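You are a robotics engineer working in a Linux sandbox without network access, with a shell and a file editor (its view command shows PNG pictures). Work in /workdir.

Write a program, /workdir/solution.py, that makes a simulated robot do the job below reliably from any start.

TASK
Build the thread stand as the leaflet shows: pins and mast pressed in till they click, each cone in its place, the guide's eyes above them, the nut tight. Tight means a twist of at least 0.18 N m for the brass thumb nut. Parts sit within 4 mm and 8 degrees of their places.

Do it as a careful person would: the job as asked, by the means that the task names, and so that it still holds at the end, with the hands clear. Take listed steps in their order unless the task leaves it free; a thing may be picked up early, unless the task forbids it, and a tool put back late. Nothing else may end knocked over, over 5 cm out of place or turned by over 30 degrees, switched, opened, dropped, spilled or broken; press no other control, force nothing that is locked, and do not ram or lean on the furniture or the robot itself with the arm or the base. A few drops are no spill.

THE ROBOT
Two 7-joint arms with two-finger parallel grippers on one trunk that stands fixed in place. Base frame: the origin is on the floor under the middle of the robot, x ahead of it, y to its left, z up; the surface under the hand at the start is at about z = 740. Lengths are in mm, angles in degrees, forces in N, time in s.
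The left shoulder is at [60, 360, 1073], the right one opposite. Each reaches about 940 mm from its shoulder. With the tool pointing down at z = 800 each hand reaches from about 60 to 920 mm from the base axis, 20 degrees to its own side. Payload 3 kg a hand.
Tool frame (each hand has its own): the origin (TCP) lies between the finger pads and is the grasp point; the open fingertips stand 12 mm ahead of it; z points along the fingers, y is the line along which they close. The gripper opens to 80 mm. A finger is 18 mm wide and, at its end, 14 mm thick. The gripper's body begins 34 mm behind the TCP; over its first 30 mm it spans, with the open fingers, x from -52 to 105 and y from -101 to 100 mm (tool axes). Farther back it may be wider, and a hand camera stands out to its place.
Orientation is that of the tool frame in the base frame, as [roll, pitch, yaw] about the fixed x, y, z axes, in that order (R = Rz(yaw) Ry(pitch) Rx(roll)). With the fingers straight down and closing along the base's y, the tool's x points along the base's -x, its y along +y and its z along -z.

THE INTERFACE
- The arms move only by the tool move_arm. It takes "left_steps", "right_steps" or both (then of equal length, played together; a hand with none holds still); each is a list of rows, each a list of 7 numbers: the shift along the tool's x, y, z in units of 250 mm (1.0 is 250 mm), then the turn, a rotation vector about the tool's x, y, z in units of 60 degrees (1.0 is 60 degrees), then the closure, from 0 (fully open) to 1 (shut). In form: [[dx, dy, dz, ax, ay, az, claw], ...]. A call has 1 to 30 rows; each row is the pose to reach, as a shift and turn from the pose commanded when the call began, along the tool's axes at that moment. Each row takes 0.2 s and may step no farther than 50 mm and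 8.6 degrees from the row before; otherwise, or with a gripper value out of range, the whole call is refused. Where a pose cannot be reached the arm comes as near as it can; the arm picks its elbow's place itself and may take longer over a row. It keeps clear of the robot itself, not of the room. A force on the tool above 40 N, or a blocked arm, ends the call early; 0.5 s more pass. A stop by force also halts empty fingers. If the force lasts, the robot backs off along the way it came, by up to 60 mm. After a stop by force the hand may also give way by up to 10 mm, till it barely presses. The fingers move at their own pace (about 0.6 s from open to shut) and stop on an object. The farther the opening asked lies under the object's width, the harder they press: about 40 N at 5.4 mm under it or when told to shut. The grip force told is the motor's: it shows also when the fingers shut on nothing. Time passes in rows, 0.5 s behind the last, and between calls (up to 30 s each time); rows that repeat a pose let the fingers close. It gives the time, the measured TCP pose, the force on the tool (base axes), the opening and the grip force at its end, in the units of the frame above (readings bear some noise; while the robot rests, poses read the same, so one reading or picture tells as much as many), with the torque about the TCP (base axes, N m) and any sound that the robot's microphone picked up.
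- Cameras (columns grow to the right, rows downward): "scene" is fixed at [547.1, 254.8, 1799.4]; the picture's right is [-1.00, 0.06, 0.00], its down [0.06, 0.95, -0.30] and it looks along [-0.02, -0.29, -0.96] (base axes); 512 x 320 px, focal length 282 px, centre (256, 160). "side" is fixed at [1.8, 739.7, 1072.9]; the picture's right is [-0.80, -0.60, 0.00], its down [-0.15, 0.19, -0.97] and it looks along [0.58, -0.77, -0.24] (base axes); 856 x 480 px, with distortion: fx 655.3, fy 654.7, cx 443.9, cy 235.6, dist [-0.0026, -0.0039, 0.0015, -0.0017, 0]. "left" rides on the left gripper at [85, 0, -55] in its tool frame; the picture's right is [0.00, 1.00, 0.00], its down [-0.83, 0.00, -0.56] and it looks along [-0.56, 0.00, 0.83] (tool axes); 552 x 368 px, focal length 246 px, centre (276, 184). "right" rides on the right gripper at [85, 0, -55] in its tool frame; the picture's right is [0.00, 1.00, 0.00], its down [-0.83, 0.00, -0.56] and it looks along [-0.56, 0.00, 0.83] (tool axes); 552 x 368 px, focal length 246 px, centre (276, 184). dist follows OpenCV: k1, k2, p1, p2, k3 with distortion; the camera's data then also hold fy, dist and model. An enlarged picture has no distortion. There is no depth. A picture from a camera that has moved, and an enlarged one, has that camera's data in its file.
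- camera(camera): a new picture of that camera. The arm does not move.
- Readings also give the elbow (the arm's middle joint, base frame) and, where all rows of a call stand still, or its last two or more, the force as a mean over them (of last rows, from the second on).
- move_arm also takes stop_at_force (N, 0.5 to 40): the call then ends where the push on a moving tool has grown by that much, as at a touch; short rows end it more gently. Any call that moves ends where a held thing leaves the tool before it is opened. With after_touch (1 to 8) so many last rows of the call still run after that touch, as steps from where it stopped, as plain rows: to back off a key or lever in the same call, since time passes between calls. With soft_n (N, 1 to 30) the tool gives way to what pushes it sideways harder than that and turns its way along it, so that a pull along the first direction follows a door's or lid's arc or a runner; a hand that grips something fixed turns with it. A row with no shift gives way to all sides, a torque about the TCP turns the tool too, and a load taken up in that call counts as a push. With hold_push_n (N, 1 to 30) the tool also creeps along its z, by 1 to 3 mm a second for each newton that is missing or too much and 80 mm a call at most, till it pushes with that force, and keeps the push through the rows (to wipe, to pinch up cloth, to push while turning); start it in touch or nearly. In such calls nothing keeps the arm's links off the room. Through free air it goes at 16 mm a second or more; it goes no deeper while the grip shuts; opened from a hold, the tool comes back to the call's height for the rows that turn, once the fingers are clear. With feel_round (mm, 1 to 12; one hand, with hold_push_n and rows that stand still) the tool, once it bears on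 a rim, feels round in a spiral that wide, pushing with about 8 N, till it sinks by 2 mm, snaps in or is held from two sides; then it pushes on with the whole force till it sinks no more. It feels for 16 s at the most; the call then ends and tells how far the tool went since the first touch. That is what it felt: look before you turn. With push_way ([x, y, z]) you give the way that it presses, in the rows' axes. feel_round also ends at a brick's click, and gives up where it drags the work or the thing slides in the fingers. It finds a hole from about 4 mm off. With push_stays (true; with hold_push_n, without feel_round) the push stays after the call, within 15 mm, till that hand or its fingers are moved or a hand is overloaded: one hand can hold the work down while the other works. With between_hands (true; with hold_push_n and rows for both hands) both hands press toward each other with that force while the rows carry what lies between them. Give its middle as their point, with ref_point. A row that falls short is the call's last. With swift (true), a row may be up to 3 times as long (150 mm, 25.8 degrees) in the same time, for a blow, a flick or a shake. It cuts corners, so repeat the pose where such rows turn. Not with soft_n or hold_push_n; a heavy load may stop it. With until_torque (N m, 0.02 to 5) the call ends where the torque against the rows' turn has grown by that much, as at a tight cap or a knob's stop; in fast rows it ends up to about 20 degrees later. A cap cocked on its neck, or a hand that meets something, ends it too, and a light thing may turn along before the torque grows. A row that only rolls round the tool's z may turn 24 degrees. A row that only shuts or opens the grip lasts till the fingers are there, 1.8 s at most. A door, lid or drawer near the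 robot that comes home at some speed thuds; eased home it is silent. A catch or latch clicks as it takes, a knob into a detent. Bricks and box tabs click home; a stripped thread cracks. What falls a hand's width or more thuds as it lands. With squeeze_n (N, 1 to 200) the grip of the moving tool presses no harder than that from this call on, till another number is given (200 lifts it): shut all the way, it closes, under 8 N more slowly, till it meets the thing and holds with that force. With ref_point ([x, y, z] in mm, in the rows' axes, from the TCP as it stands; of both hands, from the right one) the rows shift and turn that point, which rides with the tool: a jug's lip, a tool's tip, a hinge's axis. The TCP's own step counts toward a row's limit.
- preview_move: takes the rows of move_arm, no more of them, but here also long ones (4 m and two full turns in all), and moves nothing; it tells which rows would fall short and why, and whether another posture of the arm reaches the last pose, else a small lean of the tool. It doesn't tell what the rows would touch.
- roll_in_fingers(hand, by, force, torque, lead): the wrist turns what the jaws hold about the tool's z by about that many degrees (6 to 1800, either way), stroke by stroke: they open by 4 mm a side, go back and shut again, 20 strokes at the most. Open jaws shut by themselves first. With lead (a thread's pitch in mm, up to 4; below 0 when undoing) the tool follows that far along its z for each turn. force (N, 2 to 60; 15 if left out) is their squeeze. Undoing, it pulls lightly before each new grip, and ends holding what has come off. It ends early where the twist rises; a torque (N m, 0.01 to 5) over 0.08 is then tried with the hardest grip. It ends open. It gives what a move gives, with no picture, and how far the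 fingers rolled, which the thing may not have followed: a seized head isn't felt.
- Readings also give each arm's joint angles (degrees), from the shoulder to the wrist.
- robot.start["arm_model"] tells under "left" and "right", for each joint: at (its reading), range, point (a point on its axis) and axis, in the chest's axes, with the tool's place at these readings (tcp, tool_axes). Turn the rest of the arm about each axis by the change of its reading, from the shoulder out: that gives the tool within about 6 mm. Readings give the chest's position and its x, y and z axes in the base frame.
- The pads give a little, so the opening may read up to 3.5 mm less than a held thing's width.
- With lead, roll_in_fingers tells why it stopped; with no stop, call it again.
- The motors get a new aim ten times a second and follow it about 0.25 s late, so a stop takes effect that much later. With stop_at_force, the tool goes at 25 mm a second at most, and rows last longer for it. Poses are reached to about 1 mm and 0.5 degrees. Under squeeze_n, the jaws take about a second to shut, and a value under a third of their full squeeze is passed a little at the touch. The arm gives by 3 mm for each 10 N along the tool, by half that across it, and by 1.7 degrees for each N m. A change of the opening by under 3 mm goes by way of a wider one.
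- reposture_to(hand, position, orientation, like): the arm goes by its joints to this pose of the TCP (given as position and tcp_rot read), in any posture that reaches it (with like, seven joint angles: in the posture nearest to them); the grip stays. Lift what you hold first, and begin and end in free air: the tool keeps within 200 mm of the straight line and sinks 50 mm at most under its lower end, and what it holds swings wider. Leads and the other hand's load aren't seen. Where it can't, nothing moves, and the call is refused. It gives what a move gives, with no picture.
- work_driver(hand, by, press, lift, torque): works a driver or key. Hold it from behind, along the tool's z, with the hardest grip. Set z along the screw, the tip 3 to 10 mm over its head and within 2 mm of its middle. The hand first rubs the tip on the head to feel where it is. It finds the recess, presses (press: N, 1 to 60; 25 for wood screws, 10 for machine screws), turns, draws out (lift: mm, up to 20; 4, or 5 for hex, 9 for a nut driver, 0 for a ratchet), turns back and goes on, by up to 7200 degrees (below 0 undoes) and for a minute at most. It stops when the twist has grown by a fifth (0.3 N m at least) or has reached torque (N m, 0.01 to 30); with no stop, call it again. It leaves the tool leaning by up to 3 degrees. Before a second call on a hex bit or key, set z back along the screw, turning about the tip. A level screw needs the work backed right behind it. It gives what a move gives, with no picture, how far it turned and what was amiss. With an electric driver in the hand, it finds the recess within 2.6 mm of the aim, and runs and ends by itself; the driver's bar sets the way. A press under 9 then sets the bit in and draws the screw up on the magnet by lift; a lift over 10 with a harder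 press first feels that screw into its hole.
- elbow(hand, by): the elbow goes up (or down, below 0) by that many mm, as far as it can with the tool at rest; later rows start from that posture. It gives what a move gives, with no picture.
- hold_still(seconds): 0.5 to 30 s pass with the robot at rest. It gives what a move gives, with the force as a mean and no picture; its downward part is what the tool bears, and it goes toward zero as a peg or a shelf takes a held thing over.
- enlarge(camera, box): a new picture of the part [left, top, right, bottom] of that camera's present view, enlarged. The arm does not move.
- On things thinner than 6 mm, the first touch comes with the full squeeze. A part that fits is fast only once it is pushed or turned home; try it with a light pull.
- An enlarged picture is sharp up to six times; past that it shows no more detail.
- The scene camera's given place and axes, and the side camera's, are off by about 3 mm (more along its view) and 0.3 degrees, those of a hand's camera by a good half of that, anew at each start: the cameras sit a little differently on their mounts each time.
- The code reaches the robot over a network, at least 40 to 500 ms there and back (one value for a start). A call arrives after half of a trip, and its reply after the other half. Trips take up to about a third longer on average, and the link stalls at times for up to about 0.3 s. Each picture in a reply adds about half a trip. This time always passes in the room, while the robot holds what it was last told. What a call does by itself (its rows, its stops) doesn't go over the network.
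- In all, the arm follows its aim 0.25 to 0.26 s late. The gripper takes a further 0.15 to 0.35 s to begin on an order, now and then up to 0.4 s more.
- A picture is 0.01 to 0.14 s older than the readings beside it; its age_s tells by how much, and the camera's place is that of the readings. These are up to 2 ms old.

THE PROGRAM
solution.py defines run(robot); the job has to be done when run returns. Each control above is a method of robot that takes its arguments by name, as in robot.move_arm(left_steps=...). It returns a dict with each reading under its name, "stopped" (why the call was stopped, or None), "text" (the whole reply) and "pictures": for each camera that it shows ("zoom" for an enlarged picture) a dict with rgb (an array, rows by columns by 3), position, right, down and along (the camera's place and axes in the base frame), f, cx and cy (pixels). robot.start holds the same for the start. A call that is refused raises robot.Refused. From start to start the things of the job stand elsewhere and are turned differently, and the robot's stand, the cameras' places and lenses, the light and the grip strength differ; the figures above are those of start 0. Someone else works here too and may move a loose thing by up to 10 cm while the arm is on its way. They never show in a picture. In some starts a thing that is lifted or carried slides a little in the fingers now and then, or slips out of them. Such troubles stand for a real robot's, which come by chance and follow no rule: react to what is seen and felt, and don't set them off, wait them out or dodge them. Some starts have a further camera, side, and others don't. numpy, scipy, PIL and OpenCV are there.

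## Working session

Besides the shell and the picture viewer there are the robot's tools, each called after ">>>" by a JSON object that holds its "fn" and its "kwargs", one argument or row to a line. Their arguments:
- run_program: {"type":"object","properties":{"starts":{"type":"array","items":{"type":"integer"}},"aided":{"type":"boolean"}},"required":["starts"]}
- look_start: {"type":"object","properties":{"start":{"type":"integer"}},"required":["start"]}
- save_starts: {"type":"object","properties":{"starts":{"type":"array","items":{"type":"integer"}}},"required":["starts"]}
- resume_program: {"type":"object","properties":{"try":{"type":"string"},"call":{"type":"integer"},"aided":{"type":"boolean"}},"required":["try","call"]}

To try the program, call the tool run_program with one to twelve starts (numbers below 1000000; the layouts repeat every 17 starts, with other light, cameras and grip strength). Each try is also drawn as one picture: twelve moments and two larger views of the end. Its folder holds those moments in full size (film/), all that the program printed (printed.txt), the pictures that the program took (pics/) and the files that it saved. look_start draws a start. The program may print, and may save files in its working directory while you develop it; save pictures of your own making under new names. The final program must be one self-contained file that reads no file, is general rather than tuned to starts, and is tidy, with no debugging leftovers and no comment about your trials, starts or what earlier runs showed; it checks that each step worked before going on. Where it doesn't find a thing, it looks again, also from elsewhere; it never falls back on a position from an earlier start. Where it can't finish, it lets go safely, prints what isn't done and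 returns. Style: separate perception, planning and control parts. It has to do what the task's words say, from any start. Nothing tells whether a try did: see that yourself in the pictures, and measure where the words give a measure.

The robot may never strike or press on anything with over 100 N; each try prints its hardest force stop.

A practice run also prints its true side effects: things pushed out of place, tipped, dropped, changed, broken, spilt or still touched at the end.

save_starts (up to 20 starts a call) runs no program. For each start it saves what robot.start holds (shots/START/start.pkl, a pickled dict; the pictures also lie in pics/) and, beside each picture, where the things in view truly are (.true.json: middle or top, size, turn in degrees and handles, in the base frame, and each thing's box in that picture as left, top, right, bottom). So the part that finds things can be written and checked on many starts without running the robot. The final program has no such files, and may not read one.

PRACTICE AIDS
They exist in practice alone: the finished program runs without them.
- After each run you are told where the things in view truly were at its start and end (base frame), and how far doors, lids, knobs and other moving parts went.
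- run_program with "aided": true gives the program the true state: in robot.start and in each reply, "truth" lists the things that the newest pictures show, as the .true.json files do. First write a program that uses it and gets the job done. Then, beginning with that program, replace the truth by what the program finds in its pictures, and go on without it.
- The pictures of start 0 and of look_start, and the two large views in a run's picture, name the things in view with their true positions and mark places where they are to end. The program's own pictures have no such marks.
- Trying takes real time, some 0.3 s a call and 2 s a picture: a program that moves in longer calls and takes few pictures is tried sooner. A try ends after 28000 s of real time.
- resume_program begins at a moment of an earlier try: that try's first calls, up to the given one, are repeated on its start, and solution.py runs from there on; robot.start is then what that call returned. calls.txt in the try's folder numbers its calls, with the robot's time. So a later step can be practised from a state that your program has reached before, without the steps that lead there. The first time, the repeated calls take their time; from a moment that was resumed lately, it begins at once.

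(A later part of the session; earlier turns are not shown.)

```bash
cd /workdir && cat src/60_grasps.py src/70_hand.py
```

```text
# ======================================================================================
# Planning: how to take a part from where it lies to where it belongs
# ======================================================================================

SPARE = 14.0        # how much wider than a part the fingers open
HOVER = 55.0        # how far above a grasp the hand stops to look
EASY = 3.5          # the cost of a plan that needs no second thought


@dataclass(eq=False)
class Grasp:
    T: np.ndarray       # the tool's pose in the part's frame
    cost: float
    width: float = 0.0
    pitch: float = 0.0


@dataclass(eq=False)
class Seat:
    """Where a part is to end, relative to the base."""
    T: np.ndarray
    depth: float = 0.0          # how far the part goes down from its first touch
    slide: float = 0.0          # how far it may slide down by itself
    host: Thing = None          # what it goes into or onto
    axial: bool = False         # whether the fingers have to point along the part's axis


@dataclass(eq=False)
class Plan:
    thing: Thing
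    seat: Seat                  # None if the thing is only set down elsewhere
    hand: object
    grasp: Grasp
    part: np.ndarray            # the part's pose, turned round its axis to suit the grasp
    way_out: np.ndarray         # a shift that frees the part before it is lifted
    goal: np.ndarray            # its pose at the end, turned likewise
    slide: float
    cost: float


def _axial(height, pitch, back=0.0, cost=0.0, aside=0.0):
    return Grasp(shift(aside, 0, height) @ DOWN @ turn(Y, pitch) @ shift(0, 0, -back), cost + back / 30, pitch=pitch)


def _tip_drop(pitch):
    """How far the lowest corner of a finger lies under the TCP."""
    return FINGERTIP * np.cos(np.radians(pitch)) + 9 * abs(np.sin(np.radians(pitch)))


@lru_cache(maxsize=None)
def grasps(kind):
    """The grasps that suit a kind of part, the best first."""
    both = lambda *pitches: [sign * p for p in pitches for sign in (1, -1)]
    if kind.shape is PIN:
        options = [_axial(82, 0)] + [_axial(80, p, 9.6 + (90 - abs(p)) / 6, 0.5) for p in both(90, 80)]
    elif kind.shape is DISC:
        options = [_axial(_tip_drop(p) + low, p, 0, c + low / 5, 3 * (p > 30)) for low in (1, 2.5) for p, c in ((40, 0), (46, 0.1), (0, 0), (20, 0.1))]
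    elif kind.shape is INSERT:
        options = [_axial(h, p, b, abs(p) / 200 + abs(h - 25) / 50) for h in (20, 25, 30) for p in [0] + both(20, 35, 50, 65, 80, 95) for b in (0, 4)]
        options += [_axial(h, p, 4, 0.8) for h in (12, 18) for p in both(115, 135, 180)]
    elif kind.shape is CONE:
        options = [_axial(h, p, b, abs(p) / 200) for h in (50, 58, 66, 74, 82) for p in [0] + both(20, 35, 50, 65, 80, 96) for b in (0, 5)]
        options += [_axial(h, p, b, 0.6) for h in (22, 36, 50) for p in both(96, 112, 128) for b in (3, 8)]
    elif kind.shape is MAST:
        options = [_axial(h, p, b, abs(abs(p) - 90) / 200 + abs(h - 170) / 200) for h in (140, 170, 205) for p in both(50, 70, 90) + [110] for b in (3.5, 7.5)]
    elif kind.shape is GUIDE:
        options = [_axial(_tip_drop(p) + 1, p, 0, abs(p) / 60) for p in [0] + both(20, 35)]
        options = [Grasp(shift(0, -40) @ turn(Z, yaw) @ g.T, g.cost + extra) for g in options for yaw, extra in ((-90, 0), (90, 0.15))]
    else:
        options = [_axial(15.5, 0), _axial(17.5, 0, cost=0.2)] + [_axial(9.5, p, b, 0.2) for p in both(25, 45, 65, 90, 135) for b in (4, 7)]
    for grasp in options:
        x, y, z = apply(inverse(grasp.T), kind.shape.surface(2.0)).T
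        grasp.width = 2 * np.abs(y[(np.abs(x) < 9) & (z > -5) & (z < FINGERTIP)]).max(initial=0)
    clear = lambda g: PALM.distance(apply(inverse(g.T), kind.shape.points)).min() > 4
    return sorted((g for g in options if g.width and clear(g)), key=lambda g: g.cost)


def spins(kind):
    return [turn(Z, angle) for angle in np.arange(0, 360, kind.symmetry or 15)]


def upright_spin(thing):
    """The thing's pose; a round one is turned so that its x lies in the upright plane through its axis."""
    T = thing.T
    if thing.kind.symmetry or abs(T[2, 2]) > 0.999:
        return T
    y = unit(np.cross(Z, T[:3, 2]))
    return pose(np.c_[np.cross(y, T[:3, 2]), y, T[:3, 2]], T[:3, 3])


def ways_out(thing, room):
    """Shifts after which the thing can be lifted straight up, the shortest first."""
    def clearance(way):
        return room.to_things(thing.shape, [shift(*way) @ raised(thing.T, h) for h in (0, 6, 12, 20, 30, 45, 60)]).min()

    wanted = min(room.to_things(thing.shape, [thing.T])[0] - 1.5, 2)
    if clearance(np.zeros(3)) >= wanted:
        return [np.zeros(3)]
    ways = [apply(turn(Z, angle), [length, 0, 2]) for length in (20, 35, 55) for angle in range(0, 360, 45)]
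    passable = lambda way: room.to_things(thing.shape, [shift(*way * s) @ thing.T for s in (0.3, 0.6)]).min() >= min(wanted, 0)
    return [way for way in ways if clearance(way) >= 3 and passable(way)][:4] or [np.zeros(3)]


def crowding(clearance):
    return np.where(clearance < 2, np.inf, 1.2 * np.exp((2 - clearance) / 6))


def reach_costs(hand, poses, room):
    poses = np.asarray(poses)
    postures, strains = hand.arm.solve(poses)
    lean = np.degrees(np.arccos(np.clip(-poses[:, 2, 2], -1, 1)))
    to_other = hand.side * (poses[:, 1, 3] - 150 * poses[:, 1, 2] - parking(-hand.side, room.floor)[1, 3])
    costs = (strains + lean / 250 + np.abs(postures[:, 6] - hand.arm.rest[6]) / 700 + np.maximum(400 - to_other, 0) / 200
             + crowding(room.to_arm(hand.arm, postures) / 2))
    return np.where((strains > 1) | (to_other < 240), np.inf, costs)


def _cheapest(hand, poses, room, extra_cost, limit):
    """Cost, index and details of the best of the tool poses; extra_cost gives the rest of a pose's cost and the details."""
    best = (limit, None, None)
    if len(poses):
        costs = reach_costs(hand, poses, room)
        for i in np.argsort(costs):
            if costs[i] >= best[0]:
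                break
            extra, details = extra_cost(i)
            if costs[i] + extra < best[0]:
                best = (costs[i] + extra, i, details)
    return best


def _off_floor(room, poses, opening):
    return (room.to_floor(fingers(round(opening)), poses) > 0.5) & (room.to_floor(PALM, poses) > 5)


def plan_transfer(hands, scene, thing, goals, seat=None, failed=()):
    """The cheapest way to take the thing to one of the goals, or None. Plans like the failed ones cost more."""
    host = seat.host if seat and seat.host.kind.name != "base" else None
    pick_room, place_room = Room.of(scene, but=[thing]), Room.of(scene, but=[thing, host])
    itself = Room(scene.floor, [apply(thing.T, thing.shape.points)])
    its_host = Room(scene.floor, [apply(host.T, host.shape.surface(2.0))] if host else [])
    exits = ways_out(thing, pick_room)
    sunk = np.clip(scene.floor.resting(thing.shape, thing.T)[2, 3] - thing.T[2, 3], 0, 1.5)
    parts = np.array([raised(upright_spin(thing), sunk) @ spin for spin in spins(thing.kind)])
    all_ends = np.array([goal @ spin for goal in goals for spin in spins(thing.kind)])
    slide = seat.slide if seat else 0
    levels = np.array([0, 6, 12, 18, 24, 34, 46, 60, 80, 105])
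    levels = levels[levels <= (seat.depth if seat else 0) + 46]
    best = None
    for grasp in grasps(thing.kind):
        if seat and (seat.axial and grasp.pitch or abs(grasp.pitch) > 110):
            continue
        opening = min(grasp.width + SPARE, FULL_OPENING)
        lever = apply(grasp.T, [0, 0, 3]) - thing.shape.middle
        cost = grasp.cost + norm((thing.T[:3, :3] @ lever)[:2]) / 60 * (thing.shape is CONE)
        picks = parts[_off_floor(pick_room, parts @ grasp.T, opening)]
        ends = all_ends[_off_floor(place_room, shift(0, 0, slide) @ all_ends @ grasp.T, opening)]

        def pick_cost(i):
            path = [raised(picks[i] @ grasp.T, h) for h in (0, 10, 22, 36, HOVER)]
            if itself.to_hand(path, opening).min() < 1.5:
                return np.inf, None
            clear = pick_room.to_hand(path, opening).min()
            outs = [pick_room.to_hand([shift(*way) @ T for T in path], grasp.width).min() if way.any() else FAR for way in exits]
            return crowding(min(clear, max(outs))), exits[int(np.argmax(outs))]

        def place_cost(i):
            path = [raised(ends[i] @ grasp.T, h) for h in levels]
            clear = np.where(_off_floor(place_room, path, opening) & (its_host.to_things(PALM, path) > 3), place_room.to_hand(path, opening), 0)
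            costs = crowding(np.minimum.accumulate(clear[::-1])[::-1]) + np.where(levels <= slide, levels / 40, np.inf)
            return costs.min(), levels[costs.argmin()]

        for hand in hands if len(ends) else ():
            own = cost + sum(plan.hand is hand and abs(plan.grasp.pitch - grasp.pitch) < 12 for plan in failed)
            limit = (best.cost if best else 8.0) - own
            first, pick, way_out = _cheapest(hand, picks @ grasp.T, pick_room, pick_cost, limit)
            if pick is not None:
                second, place, drop = _cheapest(hand, ends @ grasp.T, place_room, place_cost, limit - first)
                if place is not None:
                    best = Plan(thing, seat, hand, grasp, picks[pick], way_out, ends[place], drop, own + first + second)
    return best


def free_spots(scene, thing, tilt, count=3):
    """Poses on the mat, with much room round them and not far from the thing. Lying, it points about toward the robot."""
    shape, floor = thing.shape, scene.floor
    places = floor.places(25.0)
    places = places[floor.height(places, -45) == floor.mat[2, 3]]
    room = np.minimum(cKDTree(Room.of(scene, but=[thing]).points[:, :2]).query(places[:, :2])[0], 125)
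    merit = room - np.linalg.norm(places - thing.middle, axis=1) / 12
    chosen = []
    for i in np.argsort(-merit):
        if len(chosen) < count and all(norm(places[i] - other) > 70 for other in chosen):
            chosen.append(places[i])
    yaws = (135, 180, 225) if tilt else (0, 90, 180, 270) if thing.kind.symmetry else (0,)
    poses = [floor.resting(shape, shift(*place) @ turn(Z, yaw) @ turn(Y, tilt) @ shift(*-shape.middle)) for place in chosen for yaw in yaws]
    return [T for T, clear in zip(poses, Room.of(scene, but=[thing]).to_things(shape, poses)) if clear > 15]


def plan_detour(hands, scene, thing, failed):
    """A way to leave the thing where it can be taken better, or None."""
    for tilt in thing.kind.rests if thing.detours < 3 else ():
        spots = free_spots(scene, thing, tilt)
        plan = spots and plan_transfer(hands, scene, thing, spots, failed=failed)
        if plan:
            return plan
    return None


def plan_step(hands, scene, things, seat, failed):
    """The next move toward getting one of the things to the seat: straight, by a detour, or after clearing a neighbour away."""
    for thing in things:
        direct = plan_transfer(hands, scene, thing, [scene.base.T @ seat.T], seat, failed)
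        if direct and (direct.cost < EASY or thing.detours > 1 or thing.shape in (PIN, MAST)):
            return direct
        detour = plan_detour(hands, scene, thing, failed)
        if direct or detour:
            return detour if detour and (not direct or detour.cost + 1.5 < direct.cost) else direct
    distance = lambda other: min(norm(other.middle - thing.middle) for thing in things)
    neighbours = [other for other in scene.things if other.kind.rests and not other.built_in and other not in things and distance(other) < 170]
    return next(filter(None, (plan_detour(hands, scene, other, failed) for other in sorted(neighbours, key=distance))), None)


# ======================================================================================
# Control: the hands
# ======================================================================================


class Trouble(Exception):
    """A step did not work. The job looks again and tries anew."""


class NoWay(Trouble):
    """There is no free way to a pose; the arm has not moved."""


class Slipped(Trouble):
    """A part has left the fingers."""


class Moved(Trouble):
    """A thing is not where it was."""

    def __init__(self, thing):
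        super().__init__(f"the {thing.kind.name} is not where it was")
        self.thing = thing


class Body:
    """The robot and its latest readings."""

    def __init__(self, robot):
        self.robot, self.readings = robot, dict(robot.start)
        self.sounds = ""

    def call(self, control, **arguments):
        try:
            reply = getattr(self.robot, control)(**arguments)
        except self.robot.Refused as refusal:
            raise Trouble(f"{control} was refused: {refusal}") from refusal
        self.readings.update(reply)
        self.sounds += str(reply.get("heard") or "")
        return reply


class Hand:
    def __init__(self, body, name):
        self.body, self.name = body, name
        self.side = 1 if name == "left" else -1
        start = body.robot.start
        self.arm = Arm(start["arm_model"][name], pose(np.array(start["chest axes"]).T, start["chest position"]))
        self.calibration = Calibration()
        self.asked_opening = FULL_OPENING
        self.load = None

    def reading(self, key):
        return np.array(self.body.readings[f"{self.name}_{key}"], float)

    @property
    def T(self):
        rotation = Rotation.from_euler("xyz", self.reading("tcp_rot"), degrees=True).as_matrix()
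        return self.calibration.frame @ pose(rotation, self.reading("position"))

    @property
    def joints(self):
        return self.reading("joint angles")

    @property
    def opening(self):
        return float(self.reading("opening"))

    @property
    def cloud(self):
        return arm_cloud(self.arm, self.joints, self.T, self.opening)

    @property
    def in_own_view(self):
        return [(self.T, fingers(round(self.opening)))]

    @property
    def blockers(self):
        return [(self.T, PALM)] + self.in_own_view

    def rows(self, poses):
        back, claw = inverse(self.T), 1 - self.asked_opening / FULL_OPENING
        return [np.r_[(back @ T)[:3, 3] / 250, turn_vector(back @ T) / 60, claw].tolist() for T in poses]

    def play(self, poses, **options):
        """Moves through the poses, with a row or more for each. Gives the reason for a stop, if there was one."""
        poses, stop = list(poses), None
        while poses and not stop:
            poses = [T for A, B in zip([self.T] + poses, poses) for T in line(A, B, 47)]
            count = len(poses) if len(poses) <= 30 else 24
            stop = self.body.call("move_arm", **{f"{self.name}_steps": self.rows(poses[:count])}, **options)["stopped"]
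            poses = poses[count:]
            self.check_load()
        return stop

    def cruise(self, route):
        """Goes along a route. Where rows would let the elbow or the wrist stray from it, the arm goes by its joints."""
        poses, postures, stop = route.poses, route.postures, None
        while poses and not stop:
            free = self.arm.follow(self.joints, poses, steered=False)
            drift = self.arm.elbows(free) - self.arm.elbows(postures)
            astray = (np.linalg.norm(drift, axis=1) > np.where(drift[:, 1] < 0, 28, 50)) | (np.abs(free - postures).max(1) > 25)
            count = int(np.r_[astray, True].argmax())
            if count > 1 or count == len(poses):
                stop = self.play(poses[:count] + poses[count - 1:count])
            if count < len(poses) and not stop:
                stop = self.take_posture(poses[count], postures[count])
            poses, postures = poses[count + 1:], postures[count + 1:]
        return stop

    def take_posture(self, T, posture):
        T = inverse(self.calibration.frame) @ T
        angles = Rotation.from_matrix(T[:3, :3]).as_euler("xyz", degrees=True)
        reply = self.body.call("reposture_to", hand=self.name, position=T[:3, 3].tolist(), orientation=angles.tolist(), like=posture.tolist())
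        self.check_load()
        return reply["stopped"]

    def check_load(self):
        if self.load:
            self.load.thing.T = self.T @ self.load.held
            if self.opening < 0.7 * self.load.width - 2:
                name, self.load = self.load.thing.kind.name, None
                raise Slipped(f"the {name} slipped out of the fingers")

    def move(self, goal, pace=35.0, rest=0, **options):
        return self.play(line(self.T, goal, pace) + [goal] * rest, **options)

    def feel_to(self, goal, pace=5.0, force=6.0):
        """Moves slowly and stops at a touch. Gives how far from the goal it ended."""
        for _ in range(2):
            before = self.reading("force")
            if not self.move(goal, pace, stop_at_force=force) or norm(self.reading("force") - before) > 2:
                break
        return gap(self.T, goal)[0]

    def settle(self, goal, within=0.7):
        """Corrects what the arm has missed of a pose."""
        for _ in range(3):
            distance, angle = gap(self.T, goal)
            if distance < within and angle < 0.7:
                return
            self.move(between(self.T, goal, 1.0 if distance > 2 else 0.7), 8, rest=1)

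    def open_to(self, opening):
        self.load, self.asked_opening = None, min(opening, FULL_OPENING)
        self.play([self.T])

    def shut(self):
        self.asked_opening = 0.0
        self.play([self.T])

    def picture(self, box):
        return self.body.call("enlarge", camera=self.name, box=[float(b) for b in box])["pictures"]["zoom"]

    def box_for(self, points):
        """The part of this hand's picture that shows the points."""
        size = np.array([552.0, 368.0])
        q = apply(inverse(self.T @ CAMERA), points)
        u = np.clip(size / 2 + 246 * q[:, :2] / np.maximum(q[:, 2:], 20), 0, size)
        reach = np.clip(0.56 * (np.ptp(u, axis=0) / size).max(), 1 / 12, 0.499) * size
        middle = np.clip((u.min(0) + u.max(0)) / 2, reach, size - reach)
        return [*(middle - reach), *(middle + reach)]
```

```bash
cd /workdir && cat src/75_crew.py src/80_finder.py src/90_job.py
```

```text
# ======================================================================================
# Control: both hands, going about the table and looking at it
# ======================================================================================

WIDE_BOX = (92, 0, 460, 245.33)     # the part of a hand camera's picture that the fingers leave free

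# Where the camera looks, from the mat's middle with y toward the hand's own side; its heading, slant and distance.
OVERVIEW = [((-37, 50), 0, 2, 381), ((281, 50), 0, 26, 424), ((281, 245), 0, 26, 424), ((281, 440), 0, 26, 424),
            ((-37, 440), 0, 2, 381), ((-37, 245), 0, 2, 381), ((204, 366), 80, 45, 440), ((-35, 125), -90, 14, 310),
            ((15, 106), -165, 9, 335)]
SECOND_OVERVIEW = [((x, y), 0, slant, 400) for x, slant, ys in ((-80, 2, (340, 140, -60)), (260, 22, (-60, 140, 340))) for y in ys]


class Crew:
    def __init__(self, robot):
        self.body = Body(robot)
        self.hands = [Hand(self.body, "left"), Hand(self.body, "right")]
        self.scene = None

    def set_scene(self, mat):
        self.scene = Scene(mat)
        for hand in self.hands:
            hand.arm.elbow_limit = mat[1, 3] - ZONE[1] + 200

    def other(self, hand):
        return self.hands[hand is self.hands[0]]

    def room_for(self, hand, with_other=True):
        more = [self.other(hand).cloud] if with_other else []
        return Room.of(self.scene, but=[hand.load.thing] if hand.load else [], more=more)

    def route(self, hand, goal):
        opening = hand.opening if hand.load else max(hand.opening, hand.asked_opening)
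        return route(hand.arm, hand.joints, hand.T, goal, self.room_for(hand), opening, hand.load)

    def parking(self, hand):
        return parking(hand.side, self.scene.floor)

    def in_way(self, hand, goal):
        """Whether the other arm is near where this one is to go, and to go down from there."""
        poses = [raised(goal, -depth) for depth in (0, 55, 110)]
        room = Room(self.scene.floor, [self.other(hand).cloud])
        postures = hand.arm.follow(hand.arm.solve([goal])[0][0], poses)
        return min(room.to_hand(poses, FULL_OPENING).min(), room.to_links(hand.arm, postures).min()) < 30

    def travel(self, hand, goal, may_ask=True):
        """Goes to the goal through free air; the other hand makes way if it has to."""
        other = self.other(hand)
        may_ask = may_ask and not other.load and gap(other.T, self.parking(other))[0] > 30
        way = Route() if may_ask and self.in_way(hand, goal) else self.route(hand, goal)
        if may_ask and (way.clearance < 20 or max(T[2, 3] for T in way.poses) > max(hand.T[2, 3], goal[2, 3], 1000) + 80):
            if self.route(other, self.parking(other)).clearance < 12:
                self.park(hand)
            self.park(other)
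            way = self.route(hand, goal)
        if way.clearance < 5:
            raise NoWay(f"the {hand.name} hand finds no free way")
        stop = hand.cruise(way)
        if not stop and not self.arrived(hand, goal):
            stop = hand.move(goal, rest=1, stop_at_force=15)
        if stop or not self.arrived(hand, goal):
            raise Trouble(f"the {hand.name} hand did not get through ({stop})")

    @staticmethod
    def arrived(hand, goal):
        distance, angle = gap(hand.T, goal)
        return distance < 6 and angle < 3

    def park(self, hand):
        goal = self.parking(hand)
        if not self.arrived(hand, goal):
            self.travel(hand, goal, may_ask=False)
        easy = hand.arm.solve([goal])[0][0]
        if np.abs(hand.joints - easy).max() > 45 and not hand.load:
            hand.take_posture(goal, easy)

    def frame(self, hand, points, doubt=0.25):
        """A view of these points from where the hand is."""
        return View(hand.picture(hand.box_for(points)), hand.calibration, hand.in_own_view + self.other(hand).blockers, doubt)

    def tour(self, hand, looks):
        """Wide pictures, one for each look that the hand can reach: a target, an azimuth, a slant and a distance."""
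        pictures = []
        for look in looks:
            goal = station(hand.arm, self.room_for(hand, with_other=False), *look)
            if goal is not None:
                with contextlib.suppress(NoWay):
                    self.travel(hand, goal)
                    pictures.append(hand.picture(WIDE_BOX))
        return pictures

    def overview(self, hand, looks=OVERVIEW):
        """Pictures of the hand's side of the table."""
        self.park(self.other(hand))
        middle, side = self.scene.floor.mat[:3, 3], hand.side
        return self.tour(hand, [(middle + [x, side * y, 0], side * azimuth, *rest) for (x, y), azimuth, *rest in looks])

    def watch(self, hand, target, subjects, eyes, half, **options):
        """A view of the target that the free hand takes from a good place."""
        other = self.other(hand)
        blockers = self.scene.blockers() + other.blockers
        room = Room.of(self.scene, more=[other.cloud + height * Z for height in (-100, -50, 0, 50)])
        for goal in viewpoints(hand.arm, hand.T, target, subjects, blockers, room, eyes, **options)[:4]:
            if not self.arrived(hand, goal):
                way = self.route(hand, goal)
                if way.clearance < 15 or hand.cruise(way) or gap(hand.T, goal)[0] > 40:
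                    continue
            return self.frame(hand, around(target, half), doubt=1.2)
        return None

    def look_over(self, place):
        """Wide views of the floor round a place, from three sides."""
        views = []
        for hand in sorted(self.hands, key=lambda hand: -hand.side * place[1]):
            if len(views) < 2:
                views += [View(picture, hand.calibration) for picture in self.tour(hand, [(place, azimuth, 18, 370) for azimuth in (-70, 0, 70)])]
        return views


# ======================================================================================
# Control: finding the things, at the start and whenever one is not where it was
# ======================================================================================

STOCK = {"leaflet": 1, "base": 1, "block": 1, "red cone": 1, "yellow cone": 1, "blue cone": 1, "mast": 1,
         "guide": 1, "disc": 3, "insert": 3, "nut": 1, "pin": 3}


class Finder:
    def __init__(self, crew):
        self.crew = crew

    @property
    def scene(self):
        return self.crew.scene

    def begin(self):
        """Finds the mat, calibrates the hand cameras on it and finds all things."""
        crew, pictures = self.crew, self.crew.body.robot.start["pictures"]
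        mat = find_mat([View(pictures[name]) for name in ("scene", "left", "right") if name in pictures])
        if mat is None:
            raise Trouble("the mat is not to be seen")
        crew.set_scene(mat)
        for hand in crew.hands:
            hand.move(at_height(hand.T, max(hand.T[2, 3], 1080)))
        pictures = {hand: crew.overview(hand) for hand in crew.hands}
        views = [View(picture) for hand in crew.hands for picture in pictures[hand]]
        mat = fit_edges(MAT, mat, views, 25, prior([30, 30, 0.1], [0.01, 0.01, 4]), finest=2.5).T
        for hand in crew.hands:
            hand.calibration = calibrate(pictures[hand], mat)
        views = [View(picture, hand.calibration) for hand in crew.hands for picture in pictures[hand]]
        crew.set_scene(fit_edges(MAT, mat, views, 4, prior([5, 5, 0.01], [0.01, 0.01, 1]), finest=1.5).T)
        self.take_stock(views)
        self.scene.find_clutter(views)
        for thing in [thing for thing in self.scene.things if thing.rating < SURE and thing.kind.rests]:
            self.review(thing, everywhere=False)
        if self.missing():
            self.search_everywhere()

    def missing(self):
        return [name for name, count in STOCK.items() if len(self.scene.all(name)) < count]

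    def take_stock(self, views, near=None, radius=0.0):
        """Adds to the scene what it lacks and the views show."""
        scene = self.scene
        for name in STOCK:
            kind, count = KINDS[name], STOCK[name] - len(scene.all(name))
            if count <= 0:
                continue
            places = scene.floor.places(4.0 * kind.grain, near, radius)
            if name == "leaflet":
                T = find_leaflet(scene.floor, views)
                scene.things += [] if T is None else [Thing(kind, T)]
            elif name == "mast":
                for thing in scene.find(kind, views, places, lift=CRADLE_HEIGHT) or scene.find(kind, views, places):
                    thing.T = refit_mast(thing.T, [v for v in views if v.shows(apply(thing.T, MAST.core)).any()]).T
            else:
                for thing in scene.find(kind, views, places, count):
                    if name == "block":
                        scene.things += [Thing(KINDS["pin"], thing.T @ shift(*hole)) for hole in BLOCK_HOLES]
                    elif name == "base":
                        thing.built_in = True
                        scene.move_base(thing.T)

    def search_everywhere(self):
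        """Each hand looks over the table anew, from places between its first ones and beyond the middle."""
        crew = self.crew
        self.take_stock([View(picture, hand.calibration) for hand in crew.hands for picture in crew.overview(hand, SECOND_OVERVIEW)])

    def review(self, thing, everywhere=True):
        """Looks round a thing's last place and finds anew whatever is not where it was."""
        crew, scene = self.crew, self.scene
        place = np.r_[thing.middle[:2], scene.floor.mat[2, 3]]
        views = crew.look_over(place)
        if not scene.confirms(scene.base, views) or thing is scene.base:
            scene.find_base(views)
        for other in [other for other in scene.things if other.kind.rests and not other.built_in]:
            if not scene.confirms(other, views, needs_proof=other is thing):
                scene.things.remove(other)
        thing.hard_to_see = thing in scene.things
        self.take_stock(views, place, 260)
        if everywhere and self.missing():
            self.search_everywhere()


# ======================================================================================
# The job, in the leaflet's order
# ======================================================================================


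@dataclass(eq=False)
class Step:
    title: str
    kind: str
    seat: tuple         # x, y, z in the base's frame
    depth: float
    slide: float
    host: str           # the title of the step whose part this one goes onto
    way: type = Fitting
    thing: Thing = None


def leaflet_steps():
    """The leaflet's steps in groups; within a group the order is free."""
    sides = list(zip(("left", "middle", "right"), BOSSES, ("red", "yellow", "blue")))
    return [
        [Step(f"{side} pin", "pin", (*boss, 18), 12, 0, "", Pressing) for side, boss, _ in sides],
        [Step(f"{side} disc", "disc", (*boss, 30), 88, 24, f"{side} pin") for side, boss, _ in sides],
        [Step(f"{side} insert", "insert", (*boss, 38), 80, 24, f"{side} pin") for side, boss, _ in sides],
        [Step(f"{colour} cone", f"{colour} cone", (*boss, 38), 80, 18, f"{side} pin") for side, boss, colour in sides],
        [Step("mast", "mast", (*SOCKET, 18), 26, 0, "", Pressing)],
        [Step("guide", "guide", (*SOCKET, 278), 22, 0, "mast")],
        [Step("nut", "nut", (*SOCKET, 288), 12, 0, "mast", Screwing)]]


class Job:
    def __init__(self, robot):
        self.crew = Crew(robot)
        self.finder = Finder(self.crew)
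        self.groups = leaflet_steps()
        self.handling = None

    @property
    def scene(self):
        return self.crew.scene

    def undone(self, steps=None):
        return [step for step in (steps or sum(self.groups, [])) if step.thing is None]

    def seat(self, step):
        hosts = [s.thing for group in self.groups for s in group if s.title == step.host]
        return Seat(shift(*step.seat), step.depth, step.slide, hosts[0] if hosts else self.scene.base, step.way is Screwing)

    def build(self):
        for group in self.groups:
            troubles, failed = 0, []
            while self.undone(group):
                steps = self.undone(group)
                try:
                    self.advance(steps[troubles % len(steps)], failed)
                except Trouble as trouble:
                    troubles += 1
                    if troubles > 4 + 2 * len(group):
                        raise
                    print(f"{trouble}; trying again")
                    if self.handling and not isinstance(trouble, (Moved, Slipped)):
                        failed.append(self.handling.plan)
                    self.recover(trouble)

    def advance(self, step, failed):
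        """Does the step, or sets a part down where it makes the step easier."""
        crew, scene = self.crew, self.scene
        self.handling = None
        if not scene.loose(step.kind) or not scene.all("base"):
            self.finder.search_everywhere()
            raise Trouble(f"the {step.kind} had to be looked for")
        things = sorted(scene.loose(step.kind), key=lambda t: (t.T[2, 2] < 0.999, norm(t.middle - scene.base.middle)))
        plan = plan_step(crew.hands, scene, things, self.seat(step), failed)
        if plan is None:
            self.finder.review(things[0])
            raise Trouble(f"there is no way to take the {step.kind}")
        self.handling = (step.way if plan.seat else Handling)(crew, plan)
        self.handling.carry_out()
        if plan.seat:
            step.thing = plan.thing
            print(f"{step.title}: done")

    def recover(self, trouble):
        """Frees the hand and finds what is no longer where it was."""
        handling = self.handling
        doubtful = [trouble.thing] if isinstance(trouble, Moved) else []
        if handling and handling.touched:
            doubtful += [handling.thing] if handling.thing not in doubtful else []
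            self.free(handling)
        for thing in doubtful:
            with contextlib.suppress(Trouble):
                self.finder.review(thing)

    @staticmethod
    def free(handling):
        """Takes the hand up and away; what it holds goes back to where it was taken from."""
        hand = handling.hand
        for _ in range(3):
            try:
                hand.feel_to(raised(hand.T, 40), 8, 15)
                if hand.load:
                    handling.put_back()
                return hand.open_to(handling.opening)
            except Trouble as trouble:
                print(trouble)

    def finish(self):
        """Lets go of what is held and takes the hands away."""
        if self.handling and self.handling.hand.load:
            self.free(self.handling)
        for hand in self.crew.hands:
            with contextlib.suppress(Trouble):
                self.crew.park(hand)


def run(robot):
    job = Job(robot)
    try:
        job.finder.begin()
        job.build()
    except Trouble as trouble:
        print(f"Giving up: {trouble}")
    if job.scene:
        job.finish()
    if job.undone():
        print("Not done:", ", ".join(step.title for step in job.undone()))
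    else:
        print("The thread stand is built.")
```

```bash
cd /workdir && cat src/85_handling.py; cat dev/debug.py
```

```text
# ======================================================================================
# Control: taking a part and setting it in
# ======================================================================================


class Handling:
    """One part's way, by a plan, from where it lies to another place on the mat."""

    def __init__(self, crew, plan):
        self.crew, self.scene, self.thing, self.plan = crew, crew.scene, plan.thing, plan
        self.hand, self.helper = plan.hand, crew.other(plan.hand)
        self.opening = min(plan.grasp.width + SPARE, FULL_OPENING)
        self.touched = False
        self.taken_at = None

    def carry_out(self):
        self.thing.detours += 1
        self.pick()
        self.set_down(self.plan.goal)

    def pick(self):
        hand, thing, grasp = self.hand, self.thing, self.plan.grasp
        thing.T = self.plan.part
        hand.asked_opening = self.opening
        self.crew.travel(hand, raised(thing.T @ grasp.T, HOVER))
        self.look_at_part()
        goal = thing.T @ grasp.T
        room = self.crew.room_for(hand, with_other=False)
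        goal = raised(goal, max(0.8 - room.to_floor(fingers(round(self.opening)), [goal])[0], 0))
        hand.settle(raised(goal, HOVER - 10), 1.5)
        self.touched = True
        if hand.feel_to(raised(goal, 2), 8) > 3.5:
            raise Trouble(f"the fingers met something at the {thing.kind.name}")
        hand.settle(goal, 1.0)
        hand.shut()
        if not -5 < hand.opening - grasp.width < 3:
            hand.open_to(self.opening)
            raise Trouble(f"the fingers did not get hold of the {thing.kind.name}")
        self.take_hold()
        self.taken_at = hand.T
        if self.plan.way_out.any():
            hand.feel_to(shift(*self.plan.way_out) @ hand.T, 3, 8)
        if hand.feel_to(raised(hand.T, 15), 5, 12) > 6:
            raise Trouble(f"the {thing.kind.name} does not come free")
        hand.move(raised(hand.T, HOVER - 15), 15)

    def look_at_part(self):
        thing = self.thing
        view = self.crew.frame(self.hand, around(thing.middle, min(thing.shape.radius + 20, 120)))
        found, = measure([resting_estimate(thing)], [view], self.scene)
        if found.rating >= LIKELY:
            thing.T = found.T
        elif found.seen > 0.2 and not thing.hard_to_see:
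            raise Moved(thing)

    def take_hold(self):
        """Enters the part as the hand's load; the fingers have drawn it to their middle and squared it."""
        hand, grasp = self.hand, self.plan.grasp
        x, _, z = (inverse(hand.T) @ self.thing.T @ grasp.T)[:3, 3]
        hand.load = Load(self.thing, shift(x, 0, z) @ inverse(grasp.T), grasp.width)

    def set_down(self, goal):
        hand = self.hand
        self.crew.travel(hand, raised(goal @ inverse(hand.load.held), 35))
        self.measure_load(self.thing.middle, [])
        tool = goal @ inverse(hand.load.held)
        hand.settle(raised(tool, 20), 1.5)
        hand.feel_to(raised(tool, -3), 3, 3)
        self.let_go()
        self.thing.T = self.scene.floor.resting(self.thing.shape, self.thing.T)

    def put_back(self):
        """Returns the part to where it was taken from."""
        tool = shift(*self.plan.way_out) @ self.taken_at
        self.crew.travel(self.hand, raised(tool, 110 if self.thing.shape is PIN else HOVER))
        self.hand.move(raised(tool, 40), 12, stop_at_force=8)
        self.hand.settle(raised(tool, 35))
        self.hand.feel_to(tool, 3, 4)
        self.let_go()

    def let_go(self):
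        self.hand.open_to(self.opening - 3)
        self.hand.feel_to(self.retreat(), 10, 12)

    def retreat(self):
        """A pose at which the open fingers are clear of the part."""
        tool = self.hand.T
        if self.thing.shape is MAST and self.thing.T[2, 2] > 0.9:
            return tool @ shift(0, 0, -45)
        top = apply(self.thing.T, self.thing.shape.points)[:, 2].max()
        return raised(tool, max(top + 40 - tool[2, 3], 45))

    def measure_load(self, target, hosts):
        """Looks at the held part from two sides and updates its pose in the fingers. Gives the hosts' estimates, improved."""
        crew, hand, thing = self.crew, self.hand, self.thing
        half = 55 if thing.shape in (CONE, DISC, GUIDE) else 40
        eye = (hand.T @ CAMERA)[:3, 3]
        own = in_picture(hand.T, target) and sight(eye, target, [thing], self.scene.blockers() + hand.in_own_view) > 0.2
        views = [crew.frame(hand, np.vstack([apply(thing.T, thing.shape.points), around(target, 25)]))] if own else []
        while len(views) < 2:
            view = crew.watch(self.helper, target, [thing] + [host.thing for host in hosts], [v.eye for v in views], half)
            if view is None:
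                break
            views.append(view)
        if not views:
            raise Trouble(f"the {thing.kind.name} cannot be seen in the fingers")
        part, *hosts = measure([held_estimate(thing, hand.T, hand.load.held), *hosts], views, self.scene)
        hand.load.held, thing.T = inverse(hand.T) @ part.T, part.T
        return hosts


class Fitting(Handling):
    """A part's way to its seat in the stand."""

    def __init__(self, crew, plan):
        super().__init__(crew, plan)
        self.seat = plan.seat
        self.spin = inverse(self.scene.base.T @ self.seat.T) @ plan.goal

    def carry_out(self):
        self.pick()
        self.insert()
        self.verify()
        self.thing.built_in = True

    @property
    def end(self):
        """The part's pose at its seat; on a post it follows the post's lean."""
        end, host = self.scene.base.T @ self.seat.T @ self.spin, self.seat.host
        if host is self.scene.base:
            return end
        along = (end[2, 3] - host.T[2, 3]) / host.T[2, 2]
        return pose(end[:3, :3], apply(host.T, [0, 0, along]))

    def above(self, height):
        """The tool's pose with the part that far above its seat."""
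        lean = Z if self.seat.host is self.scene.base else self.seat.host.T[:3, 2]
        return shift(*(lean * min(height, self.seat.depth) + Z * max(height - self.seat.depth, 0))) @ self.end @ inverse(self.hand.load.held)

    @property
    def height(self):
        return self.thing.T[2, 3] - self.end[2, 3]

    @property
    def mouth(self):
        """Where the part first meets its host."""
        return apply(self.above(self.seat.depth) @ self.hand.load.held, np.zeros(3))

    def insert(self):
        """Sets the part in, in up to three goes, and lets go of it."""
        for _ in range(3):
            self.line_up()
            if self.seat_part():
                self.let_go()
                return
            self.hand.move(self.above(self.seat.depth + 16), 8, stop_at_force=12)
        raise Trouble(f"the {self.thing.kind.name} does not go in")

    def peek(self):
        """A tool pose close over the seat from which the hand's own camera sees the mouth past the part, if there is one."""
        hand, over = self.hand, self.above(self.seat.depth + 16)
        room, mouth = self.crew.room_for(hand, with_other=False), self.mouth
        ways = [apply(turn(Z, angle), [aside, 0, up]) for aside, up in ((0, 0), (0, 15), (0, 30), (25, 10), (45, 10), (35, 35))
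                for angle in range(0, 360, 45 if aside else 360)]
        for T in (shift(*way) @ over for way in ways):
            part = T @ hand.load.held
            blockers = self.scene.blockers(but=[self.thing]) + [(part, self.thing.shape), (T, fingers(round(hand.opening)))]
            eye = (T @ CAMERA)[:3, 3]
            if in_picture(T, mouth) and sight(eye, mouth, [self.seat.host], blockers, 8) > 0.75:
                if min(room.to_things(self.thing.shape, [part])[0], room.to_hand([T], hand.opening)[0]) > 11:
                    return T
        return over

    def line_up(self):
        """Brings the part just over its seat's mouth, by sight."""
        hand, depth, host = self.hand, self.seat.depth, self.seat.host
        self.crew.travel(hand, self.peek())
        estimate = resting_estimate(host, 3) if host is self.scene.base else post_estimate(host)
        for _ in range(3):
            estimate, = self.measure_load(self.mouth, [estimate])
            self.enter_host(estimate)
            distance, angle = gap(hand.T, self.above(depth + 9))
            if distance < 3 and angle < 2:
                break
            hand.move(at_height(self.above(depth + 9), max(hand.T[2, 3], self.above(depth + 9)[2, 3])), 12)
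            hand.settle(self.above(depth + 9), 1.5)
        hand.move(self.above(depth + 2.5), 4, rest=1)
        hand.settle(self.above(depth + 2.5))

    def enter_host(self, estimate):
        if estimate.rating < 0.8 * LIKELY and estimate.seen > 0.25:
            raise Moved(self.scene.base)
        if estimate.thing is self.scene.base:
            self.scene.move_base(estimate.T)
        else:
            estimate.thing.T = estimate.T

    def seat_part(self):
        slide = self.plan.slide
        return self.go_in(slide if slide else -1.5, 6) and self.height < max(slide, self.seat.slide) + 3

    def go_in(self, height, force):
        """Lowers the part to that height above its seat, feeling for the mouth if it bears on the rim."""
        hand, depth = self.hand, self.seat.depth
        hand.feel_to(self.above(max(depth - 9, height)), 2, 5)
        if self.height > depth - 4:
            hand.play([hand.T] * 3, hold_push_n=8, feel_round=4, push_way=(hand.T[:3, :3].T @ -Z).tolist())
        if self.height > depth - 4:
            return False
        hand.feel_to(self.above(height), 2.5 if depth < 30 else 6, force)
        return True

    def retreat(self):
        tool = super().retreat()
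        if self.seat.host.shape is PIN:
            tool = at_height(tool, max(tool[2, 3], apply(self.seat.host.T, [0, 0, 100])[2] + 35))
        return tool

    def verify(self):
        """Looks whether the part sits in its seat, and takes it further down if it is caught above."""
        thing = self.thing
        for _ in range(3):
            found = self.look_at_seat()
            if found.rating < LIKELY and found.seen > 0.15:
                raise Moved(thing)
            if found.rating < LIKELY or found.T[2, 3] - self.end[2, 3] < 3:
                return
            thing.T = raised(self.end, found.T[2, 3] - self.end[2, 3])
            self.take_further()
        raise Trouble(f"the {thing.kind.name} stays above its seat")

    def look_at_seat(self):
        """An estimate of the part that was let go: from where the hands are, or else from better places."""
        crew, thing = self.crew, self.thing
        thing.T, tall = self.end, thing.shape is MAST
        target = apply(thing.T, [0, 0, 255 if tall else thing.shape.middle[2]])
        half = 45 if tall else max(min(thing.shape.radius, 60), self.seat.depth * 0.7) + 15
        estimate = seated_estimate(thing, self.seat.depth)
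        views = [crew.frame(hand, around(target, half), 1.2) for hand in crew.hands if in_picture(hand.T, target)]
        found = measure([estimate], views, self.scene)[0] if views else estimate
        if found.rating < SURE or found.T[2, 3] - thing.T[2, 3] > 2:
            views = []
            for hand in (self.helper, self.hand):
                views += filter(None, [crew.watch(hand, target, [thing], [view.eye for view in views], half)])
            found = measure([estimate], views, self.scene)[0] if views else found
        return found

    def take_further(self):
        """Grips the part anew where it is caught, and seats it."""
        hand, tool = self.hand, self.thing.T @ self.plan.grasp.T
        tool = raised(tool, max(self.plan.slide - self.height, 0))
        self.crew.travel(hand, raised(tool, HOVER) if self.thing.shape is not MAST else tool @ shift(0, 0, -45))
        hand.feel_to(tool, 5)
        hand.shut()
        self.take_hold()
        self.seat_part()
        self.let_go()


class Pressing(Fitting):
    """The way of a part that is pressed in till it clicks."""

    def seat_part(self):
        hand, body = self.hand, self.crew.body
        body.sounds = ""
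        if not self.go_in(-1.5, 12):
            return False
        for force in (16, 22, 30):
            if "snap" in body.sounds:
                return True
            hand.move(raised(hand.T, -2 - force / 5), 1.5, rest=1, stop_at_force=force)
        return "snap" in body.sounds or self.holds_fast()

    def holds_fast(self):
        hand = self.hand
        hand.move(raised(hand.T, 2), 1)
        return hand.feel_to(raised(hand.T, 7), 1.5, 5) > 2.5


class Screwing(Fitting):
    """The nut's way onto the stud and down it."""

    SNUG = 0.2                          # N m, at which rolling ends
    TIGHT = (0.3, 0.26, 0.22, 0.19)     # N m; the nut gets the first of these that the fingers can put on it
    SWEEP = 33.0                        # degrees, more than from one of the nut's flats to the next

    def seat_part(self):
        hand = self.hand
        hand.feel_to(self.above(self.seat.depth - 8), 1.5, 4)
        hand.load, self.thing.T = None, self.end
        for count in range(7):
            if (self.roll() or count >= 3) and any(self.twist(torque) for torque in self.TIGHT):
                return True
        raise Trouble("the nut does not get tight")

    def roll(self):
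        """Runs the nut down for a while. Gives whether it has become snug."""
        hand = self.hand
        reply = self.crew.body.call("roll_in_fingers", hand=hand.name, by=1800, force=15, torque=self.SNUG, lead=1)
        floor = self.end[2, 3] + FINGERTIP + 2.5
        if hand.T[2, 3] < floor - 1:
            hand.asked_opening = self.opening
            hand.move(at_height(hand.T, floor), 2)
        return "torque" in str(reply["stopped"])

    def twist(self, torque):
        """Turns the nut on slowly, with the hardest grip. Gives whether the twist rose to that torque."""
        hand = self.hand
        hand.asked_opening = self.opening
        if hand.arm.roll_sign * (hand.joints[6] - (hand.arm.low[6] + hand.arm.high[6]) / 2) > 0:
            hand.move(hand.T @ turn(Z, -self.SWEEP))
        hand.shut()
        if abs(hand.opening - self.plan.grasp.width) > 4:
            hand.open_to(self.opening)
            raise Moved(self.thing)
        stop = hand.play([hand.T @ turn(Z, angle) for angle in np.linspace(1, self.SWEEP, 30)], until_torque=torque)
        hand.open_to(self.opening)
        return "torque" in str(stop)


# ---- development hooks ----
import pickle, time, traceback, os, sys
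cv2.setNumThreads(1)
_log = open('log.txt', 'w'); _S = dict(calls=0, n=0, job=None, cpu=time.process_time())
def L(*a):
    _log.write(' '.join(str(np.round(x, 2) if isinstance(x, (np.ndarray, float)) else x) for x in a) + '\n'); _log.flush()
_print = print
def print(*a):
    L('PRINT', *a)
    if not str(a[0]).endswith(': done'): _print(*a)
_call = Body.call
def _traced(self, control, **k):
    r = _call(self, control, **k); _S['calls'] += 1
    if control != 'enlarge':
        h = 'left' if 'left_steps' in k or k.get('hand') == 'left' else 'right'
        opts = {a: b for a, b in k.items() if 'steps' not in a and a not in ('push_way', 'like', 'position', 'orientation', 'hand')}
        extra = [l for l in r['text'].split('\n') if not l.startswith(('left_', 'right_', 'chest', 'time', 'truth', 'left joints', 'right joints', 'stopped', 'stops so far'))]
        L(f"  c{_S['calls']} t{r['time']:.0f}", h[0], control[:4], len(k.get(h + '_steps', [])), opts or '', r[h + '_position'], 'F', r[h + '_force'], 'op', r[h + '_opening'], f"g{r[h + '_finger_force']:.0f}", 'ey', round(r[h + '_elbow'][1]), r['stopped'] or '', ' | '.join(extra)[:200])
    return r
Body.call = _traced
def _draw(im, view, shape, T):
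    e = EdgeSearch(shape, T, view, 6, T[:3, 3])
    if e.count:
        for u, w in zip(view.project(e.points), e.support(max(1.2, .5 * view.scale(T[:3, 3])))):
            cv2.circle(im, (int((u[0] - .5) * 16), int((u[1] - .5) * 16)), 14, (0, 255, 255) if w > 0.35 else (255, 0, 0), -1, cv2.LINE_AA, 4)
def _truth(kind, T):
    key = {'base': 'stand base', 'red cone': 'red', 'yellow cone': 'yellow', 'blue cone': 'blue'}.get(kind.name, kind.name)
    c = apply(T, kind.shape.middle); t = [o for o in _S['job'].crew.body.readings.get('truth') or [] if key in o['name']]
    if not t: return ''
    o = min(t, key=lambda o: norm(c - o['centre'])); return f"ERR {np.round(c - o['centre'], 1)} tilt {o['tilt']}"
_measure = measure
def measure(estimates, views, scene):
    out = _measure(estimates, views, scene); _S['n'] += 1; who = sys._getframe(1).f_code.co_name[-4:]
    tag = f"f{_S['n']:03d}"; os.makedirs('fits', exist_ok=True); rows = []
    for e0, e in zip(estimates, out):
        kind = e.thing.kind; d = difference(e.T, e0.T, kind.shape); sd = np.sqrt(np.diag(np.linalg.inv(e.belief)))[:3]
        L(tag, who, kind.name, f'r {e.rating:.2f} seen {e.seen:.2f} at', e.T[:3, 3], 'd', d[:3], np.degrees(d[3:]).round(1), 'sd', sd.round(1), f'tilt {angle_between(e.T[:3, 2], Z):.1f}', _truth(kind, e.T))
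    ims = []
    for v in views:
        im = (255 * (v.rgb / 255.) ** .7).astype(np.uint8)
        for e in out: _draw(im, v.behind(scene.blockers(but=[e.thing])), e.thing.shape, e.T)
        ims.append(im[::-1, ::-1])
    cv2.imwrite(f'fits/{tag}_{who}_{out[0].thing.kind.name.replace(" ", "")}.jpg', np.hstack(ims)[..., ::-1])
    pickle.dump(dict(things=[(t.kind.name, t.T) for t in scene.things], est=[(scene.things.index(e.thing), e.T, e.belief, e.others) for e in estimates], out=[e.T for e in out],
                     mat=scene.floor.mat, views=[_pack(v) for v in views]), open(f'fits/{tag}.pkl', 'wb'))
    return out
def _shape_name(s):
    return next((k.name for k in KINDS.values() if k.shape is s), 'palm' if s is PALM else 2 * abs(s.solids[0].high[1]) if hasattr(s.solids[0], 'high') else None)
def _pack(v):
    return dict(png=cv2.imencode('.png', v.rgb)[1], camera=v.camera, told=v.told, f=v.f, centre=v.centre, level=v.level, doubt=v.doubt, blockers=[(T, _shape_name(s)) for T, s in v.blockers])
_plan = plan_transfer
def plan_transfer(hands, scene, thing, goals, *a, **k):
    t0 = time.process_time(); p = _plan(hands, scene, thing, goals, *a, **k)
    L('PLAN', thing.kind.name, thing.middle, 'direct' if a else 'detour', None if p is None else f"{p.hand.name} cost {p.cost:.2f} pitch {p.grasp.pitch} h {p.grasp.T[2,3]:.0f} slide {p.slide} out {p.way_out.round()} pick y {heading((p.part@p.grasp.T)[:3,1]):.0f} place y {heading((p.goal@p.grasp.T)[:3,1]):.0f}", f'{time.process_time()-t0:.0f}s')
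    return p
_stock = Finder.take_stock
def _stock2(self, views, *a, **k):
    old = list(self.scene.things); _stock(self, views, *a, **k); _S['n'] += 1
    pickle.dump(dict(views=[_pack(v) for v in views], mat=self.scene.floor.mat, args=a, known=[(t.kind.name, t.T) for t in old]), open(f"stock{_S['n']:03d}.pkl", 'wb'))
    for t in self.scene.things:
        if t not in old: L('FOUND', t.kind.name, f'{t.rating:.2f}', t.middle, f'tilt {angle_between(t.T[:3, 2], Z):.0f} head {heading(t.T[:3, 0]):.1f}', _truth(t.kind, t.T))
Finder.take_stock = _stock2
_adv = Job.advance
def _advance(self, step, failed):
    sc = self.scene
    L('STEP', step.title, 'call', _S['calls'], 'cpu', round(time.process_time() - _S['cpu']))
    pickle.dump(dict(calls=_S['calls'], mat=sc.floor.mat, clutter=sc.clutter, things=[(t.kind.name, t.T, t.rating, t.built_in) for t in sc.things],
                     done={s.title: sc.things.index(s.thing) for g in self.groups for s in g if s.thing},
                     hands=[(vars(h.calibration), h.asked_opening) for h in self.crew.hands], time=self.crew.body.readings['time'], arms=[vars(h.arm) for h in self.crew.hands]), open(f"state{_S['calls']:04d}.pkl", 'wb'))
    return _adv(self, step, failed)
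Job.advance = _advance
_init = Job.__init__
def _init2(self, robot):
    _init(self, robot); _S['job'] = self
    if robot.start['time'] > 1:
        s = pickle.load(open(RESUME, 'rb'))
        for h, a in zip(self.crew.hands, s.get('arms', [])): h.arm.__dict__.update(a)
Job.__init__ = _init2
_begin = Finder.begin
def _begin2(self):
    job = _S['job']
    if job.crew.body.readings['time'] < 1: return _begin(self)
    s = pickle.load(open(RESUME, 'rb')); _S['calls'] = s['calls']; job.crew.set_scene(s['mat']); sc = job.scene; sc.clutter = s['clutter']
    sc.things = [Thing(KINDS[n], T, r, b) for n, T, r, b in s['things']]
    for g in job.groups:
        for st in g:
            if st.title in s['done']: st.thing = sc.things[s['done'][st.title]]
    sc.move_base(sc.base.T)
    for h, (c, o) in zip(job.crew.hands, s['hands']): h.calibration, h.asked_opening = Calibration(**c), o
Finder.begin = _begin2
_run = run
def run(robot):
    try: _run(robot)
    except Exception: L(traceback.format_exc()); _print(traceback.format_exc()[-600:])
    L('END cpu', round(time.process_time() - _S['cpu']))
```

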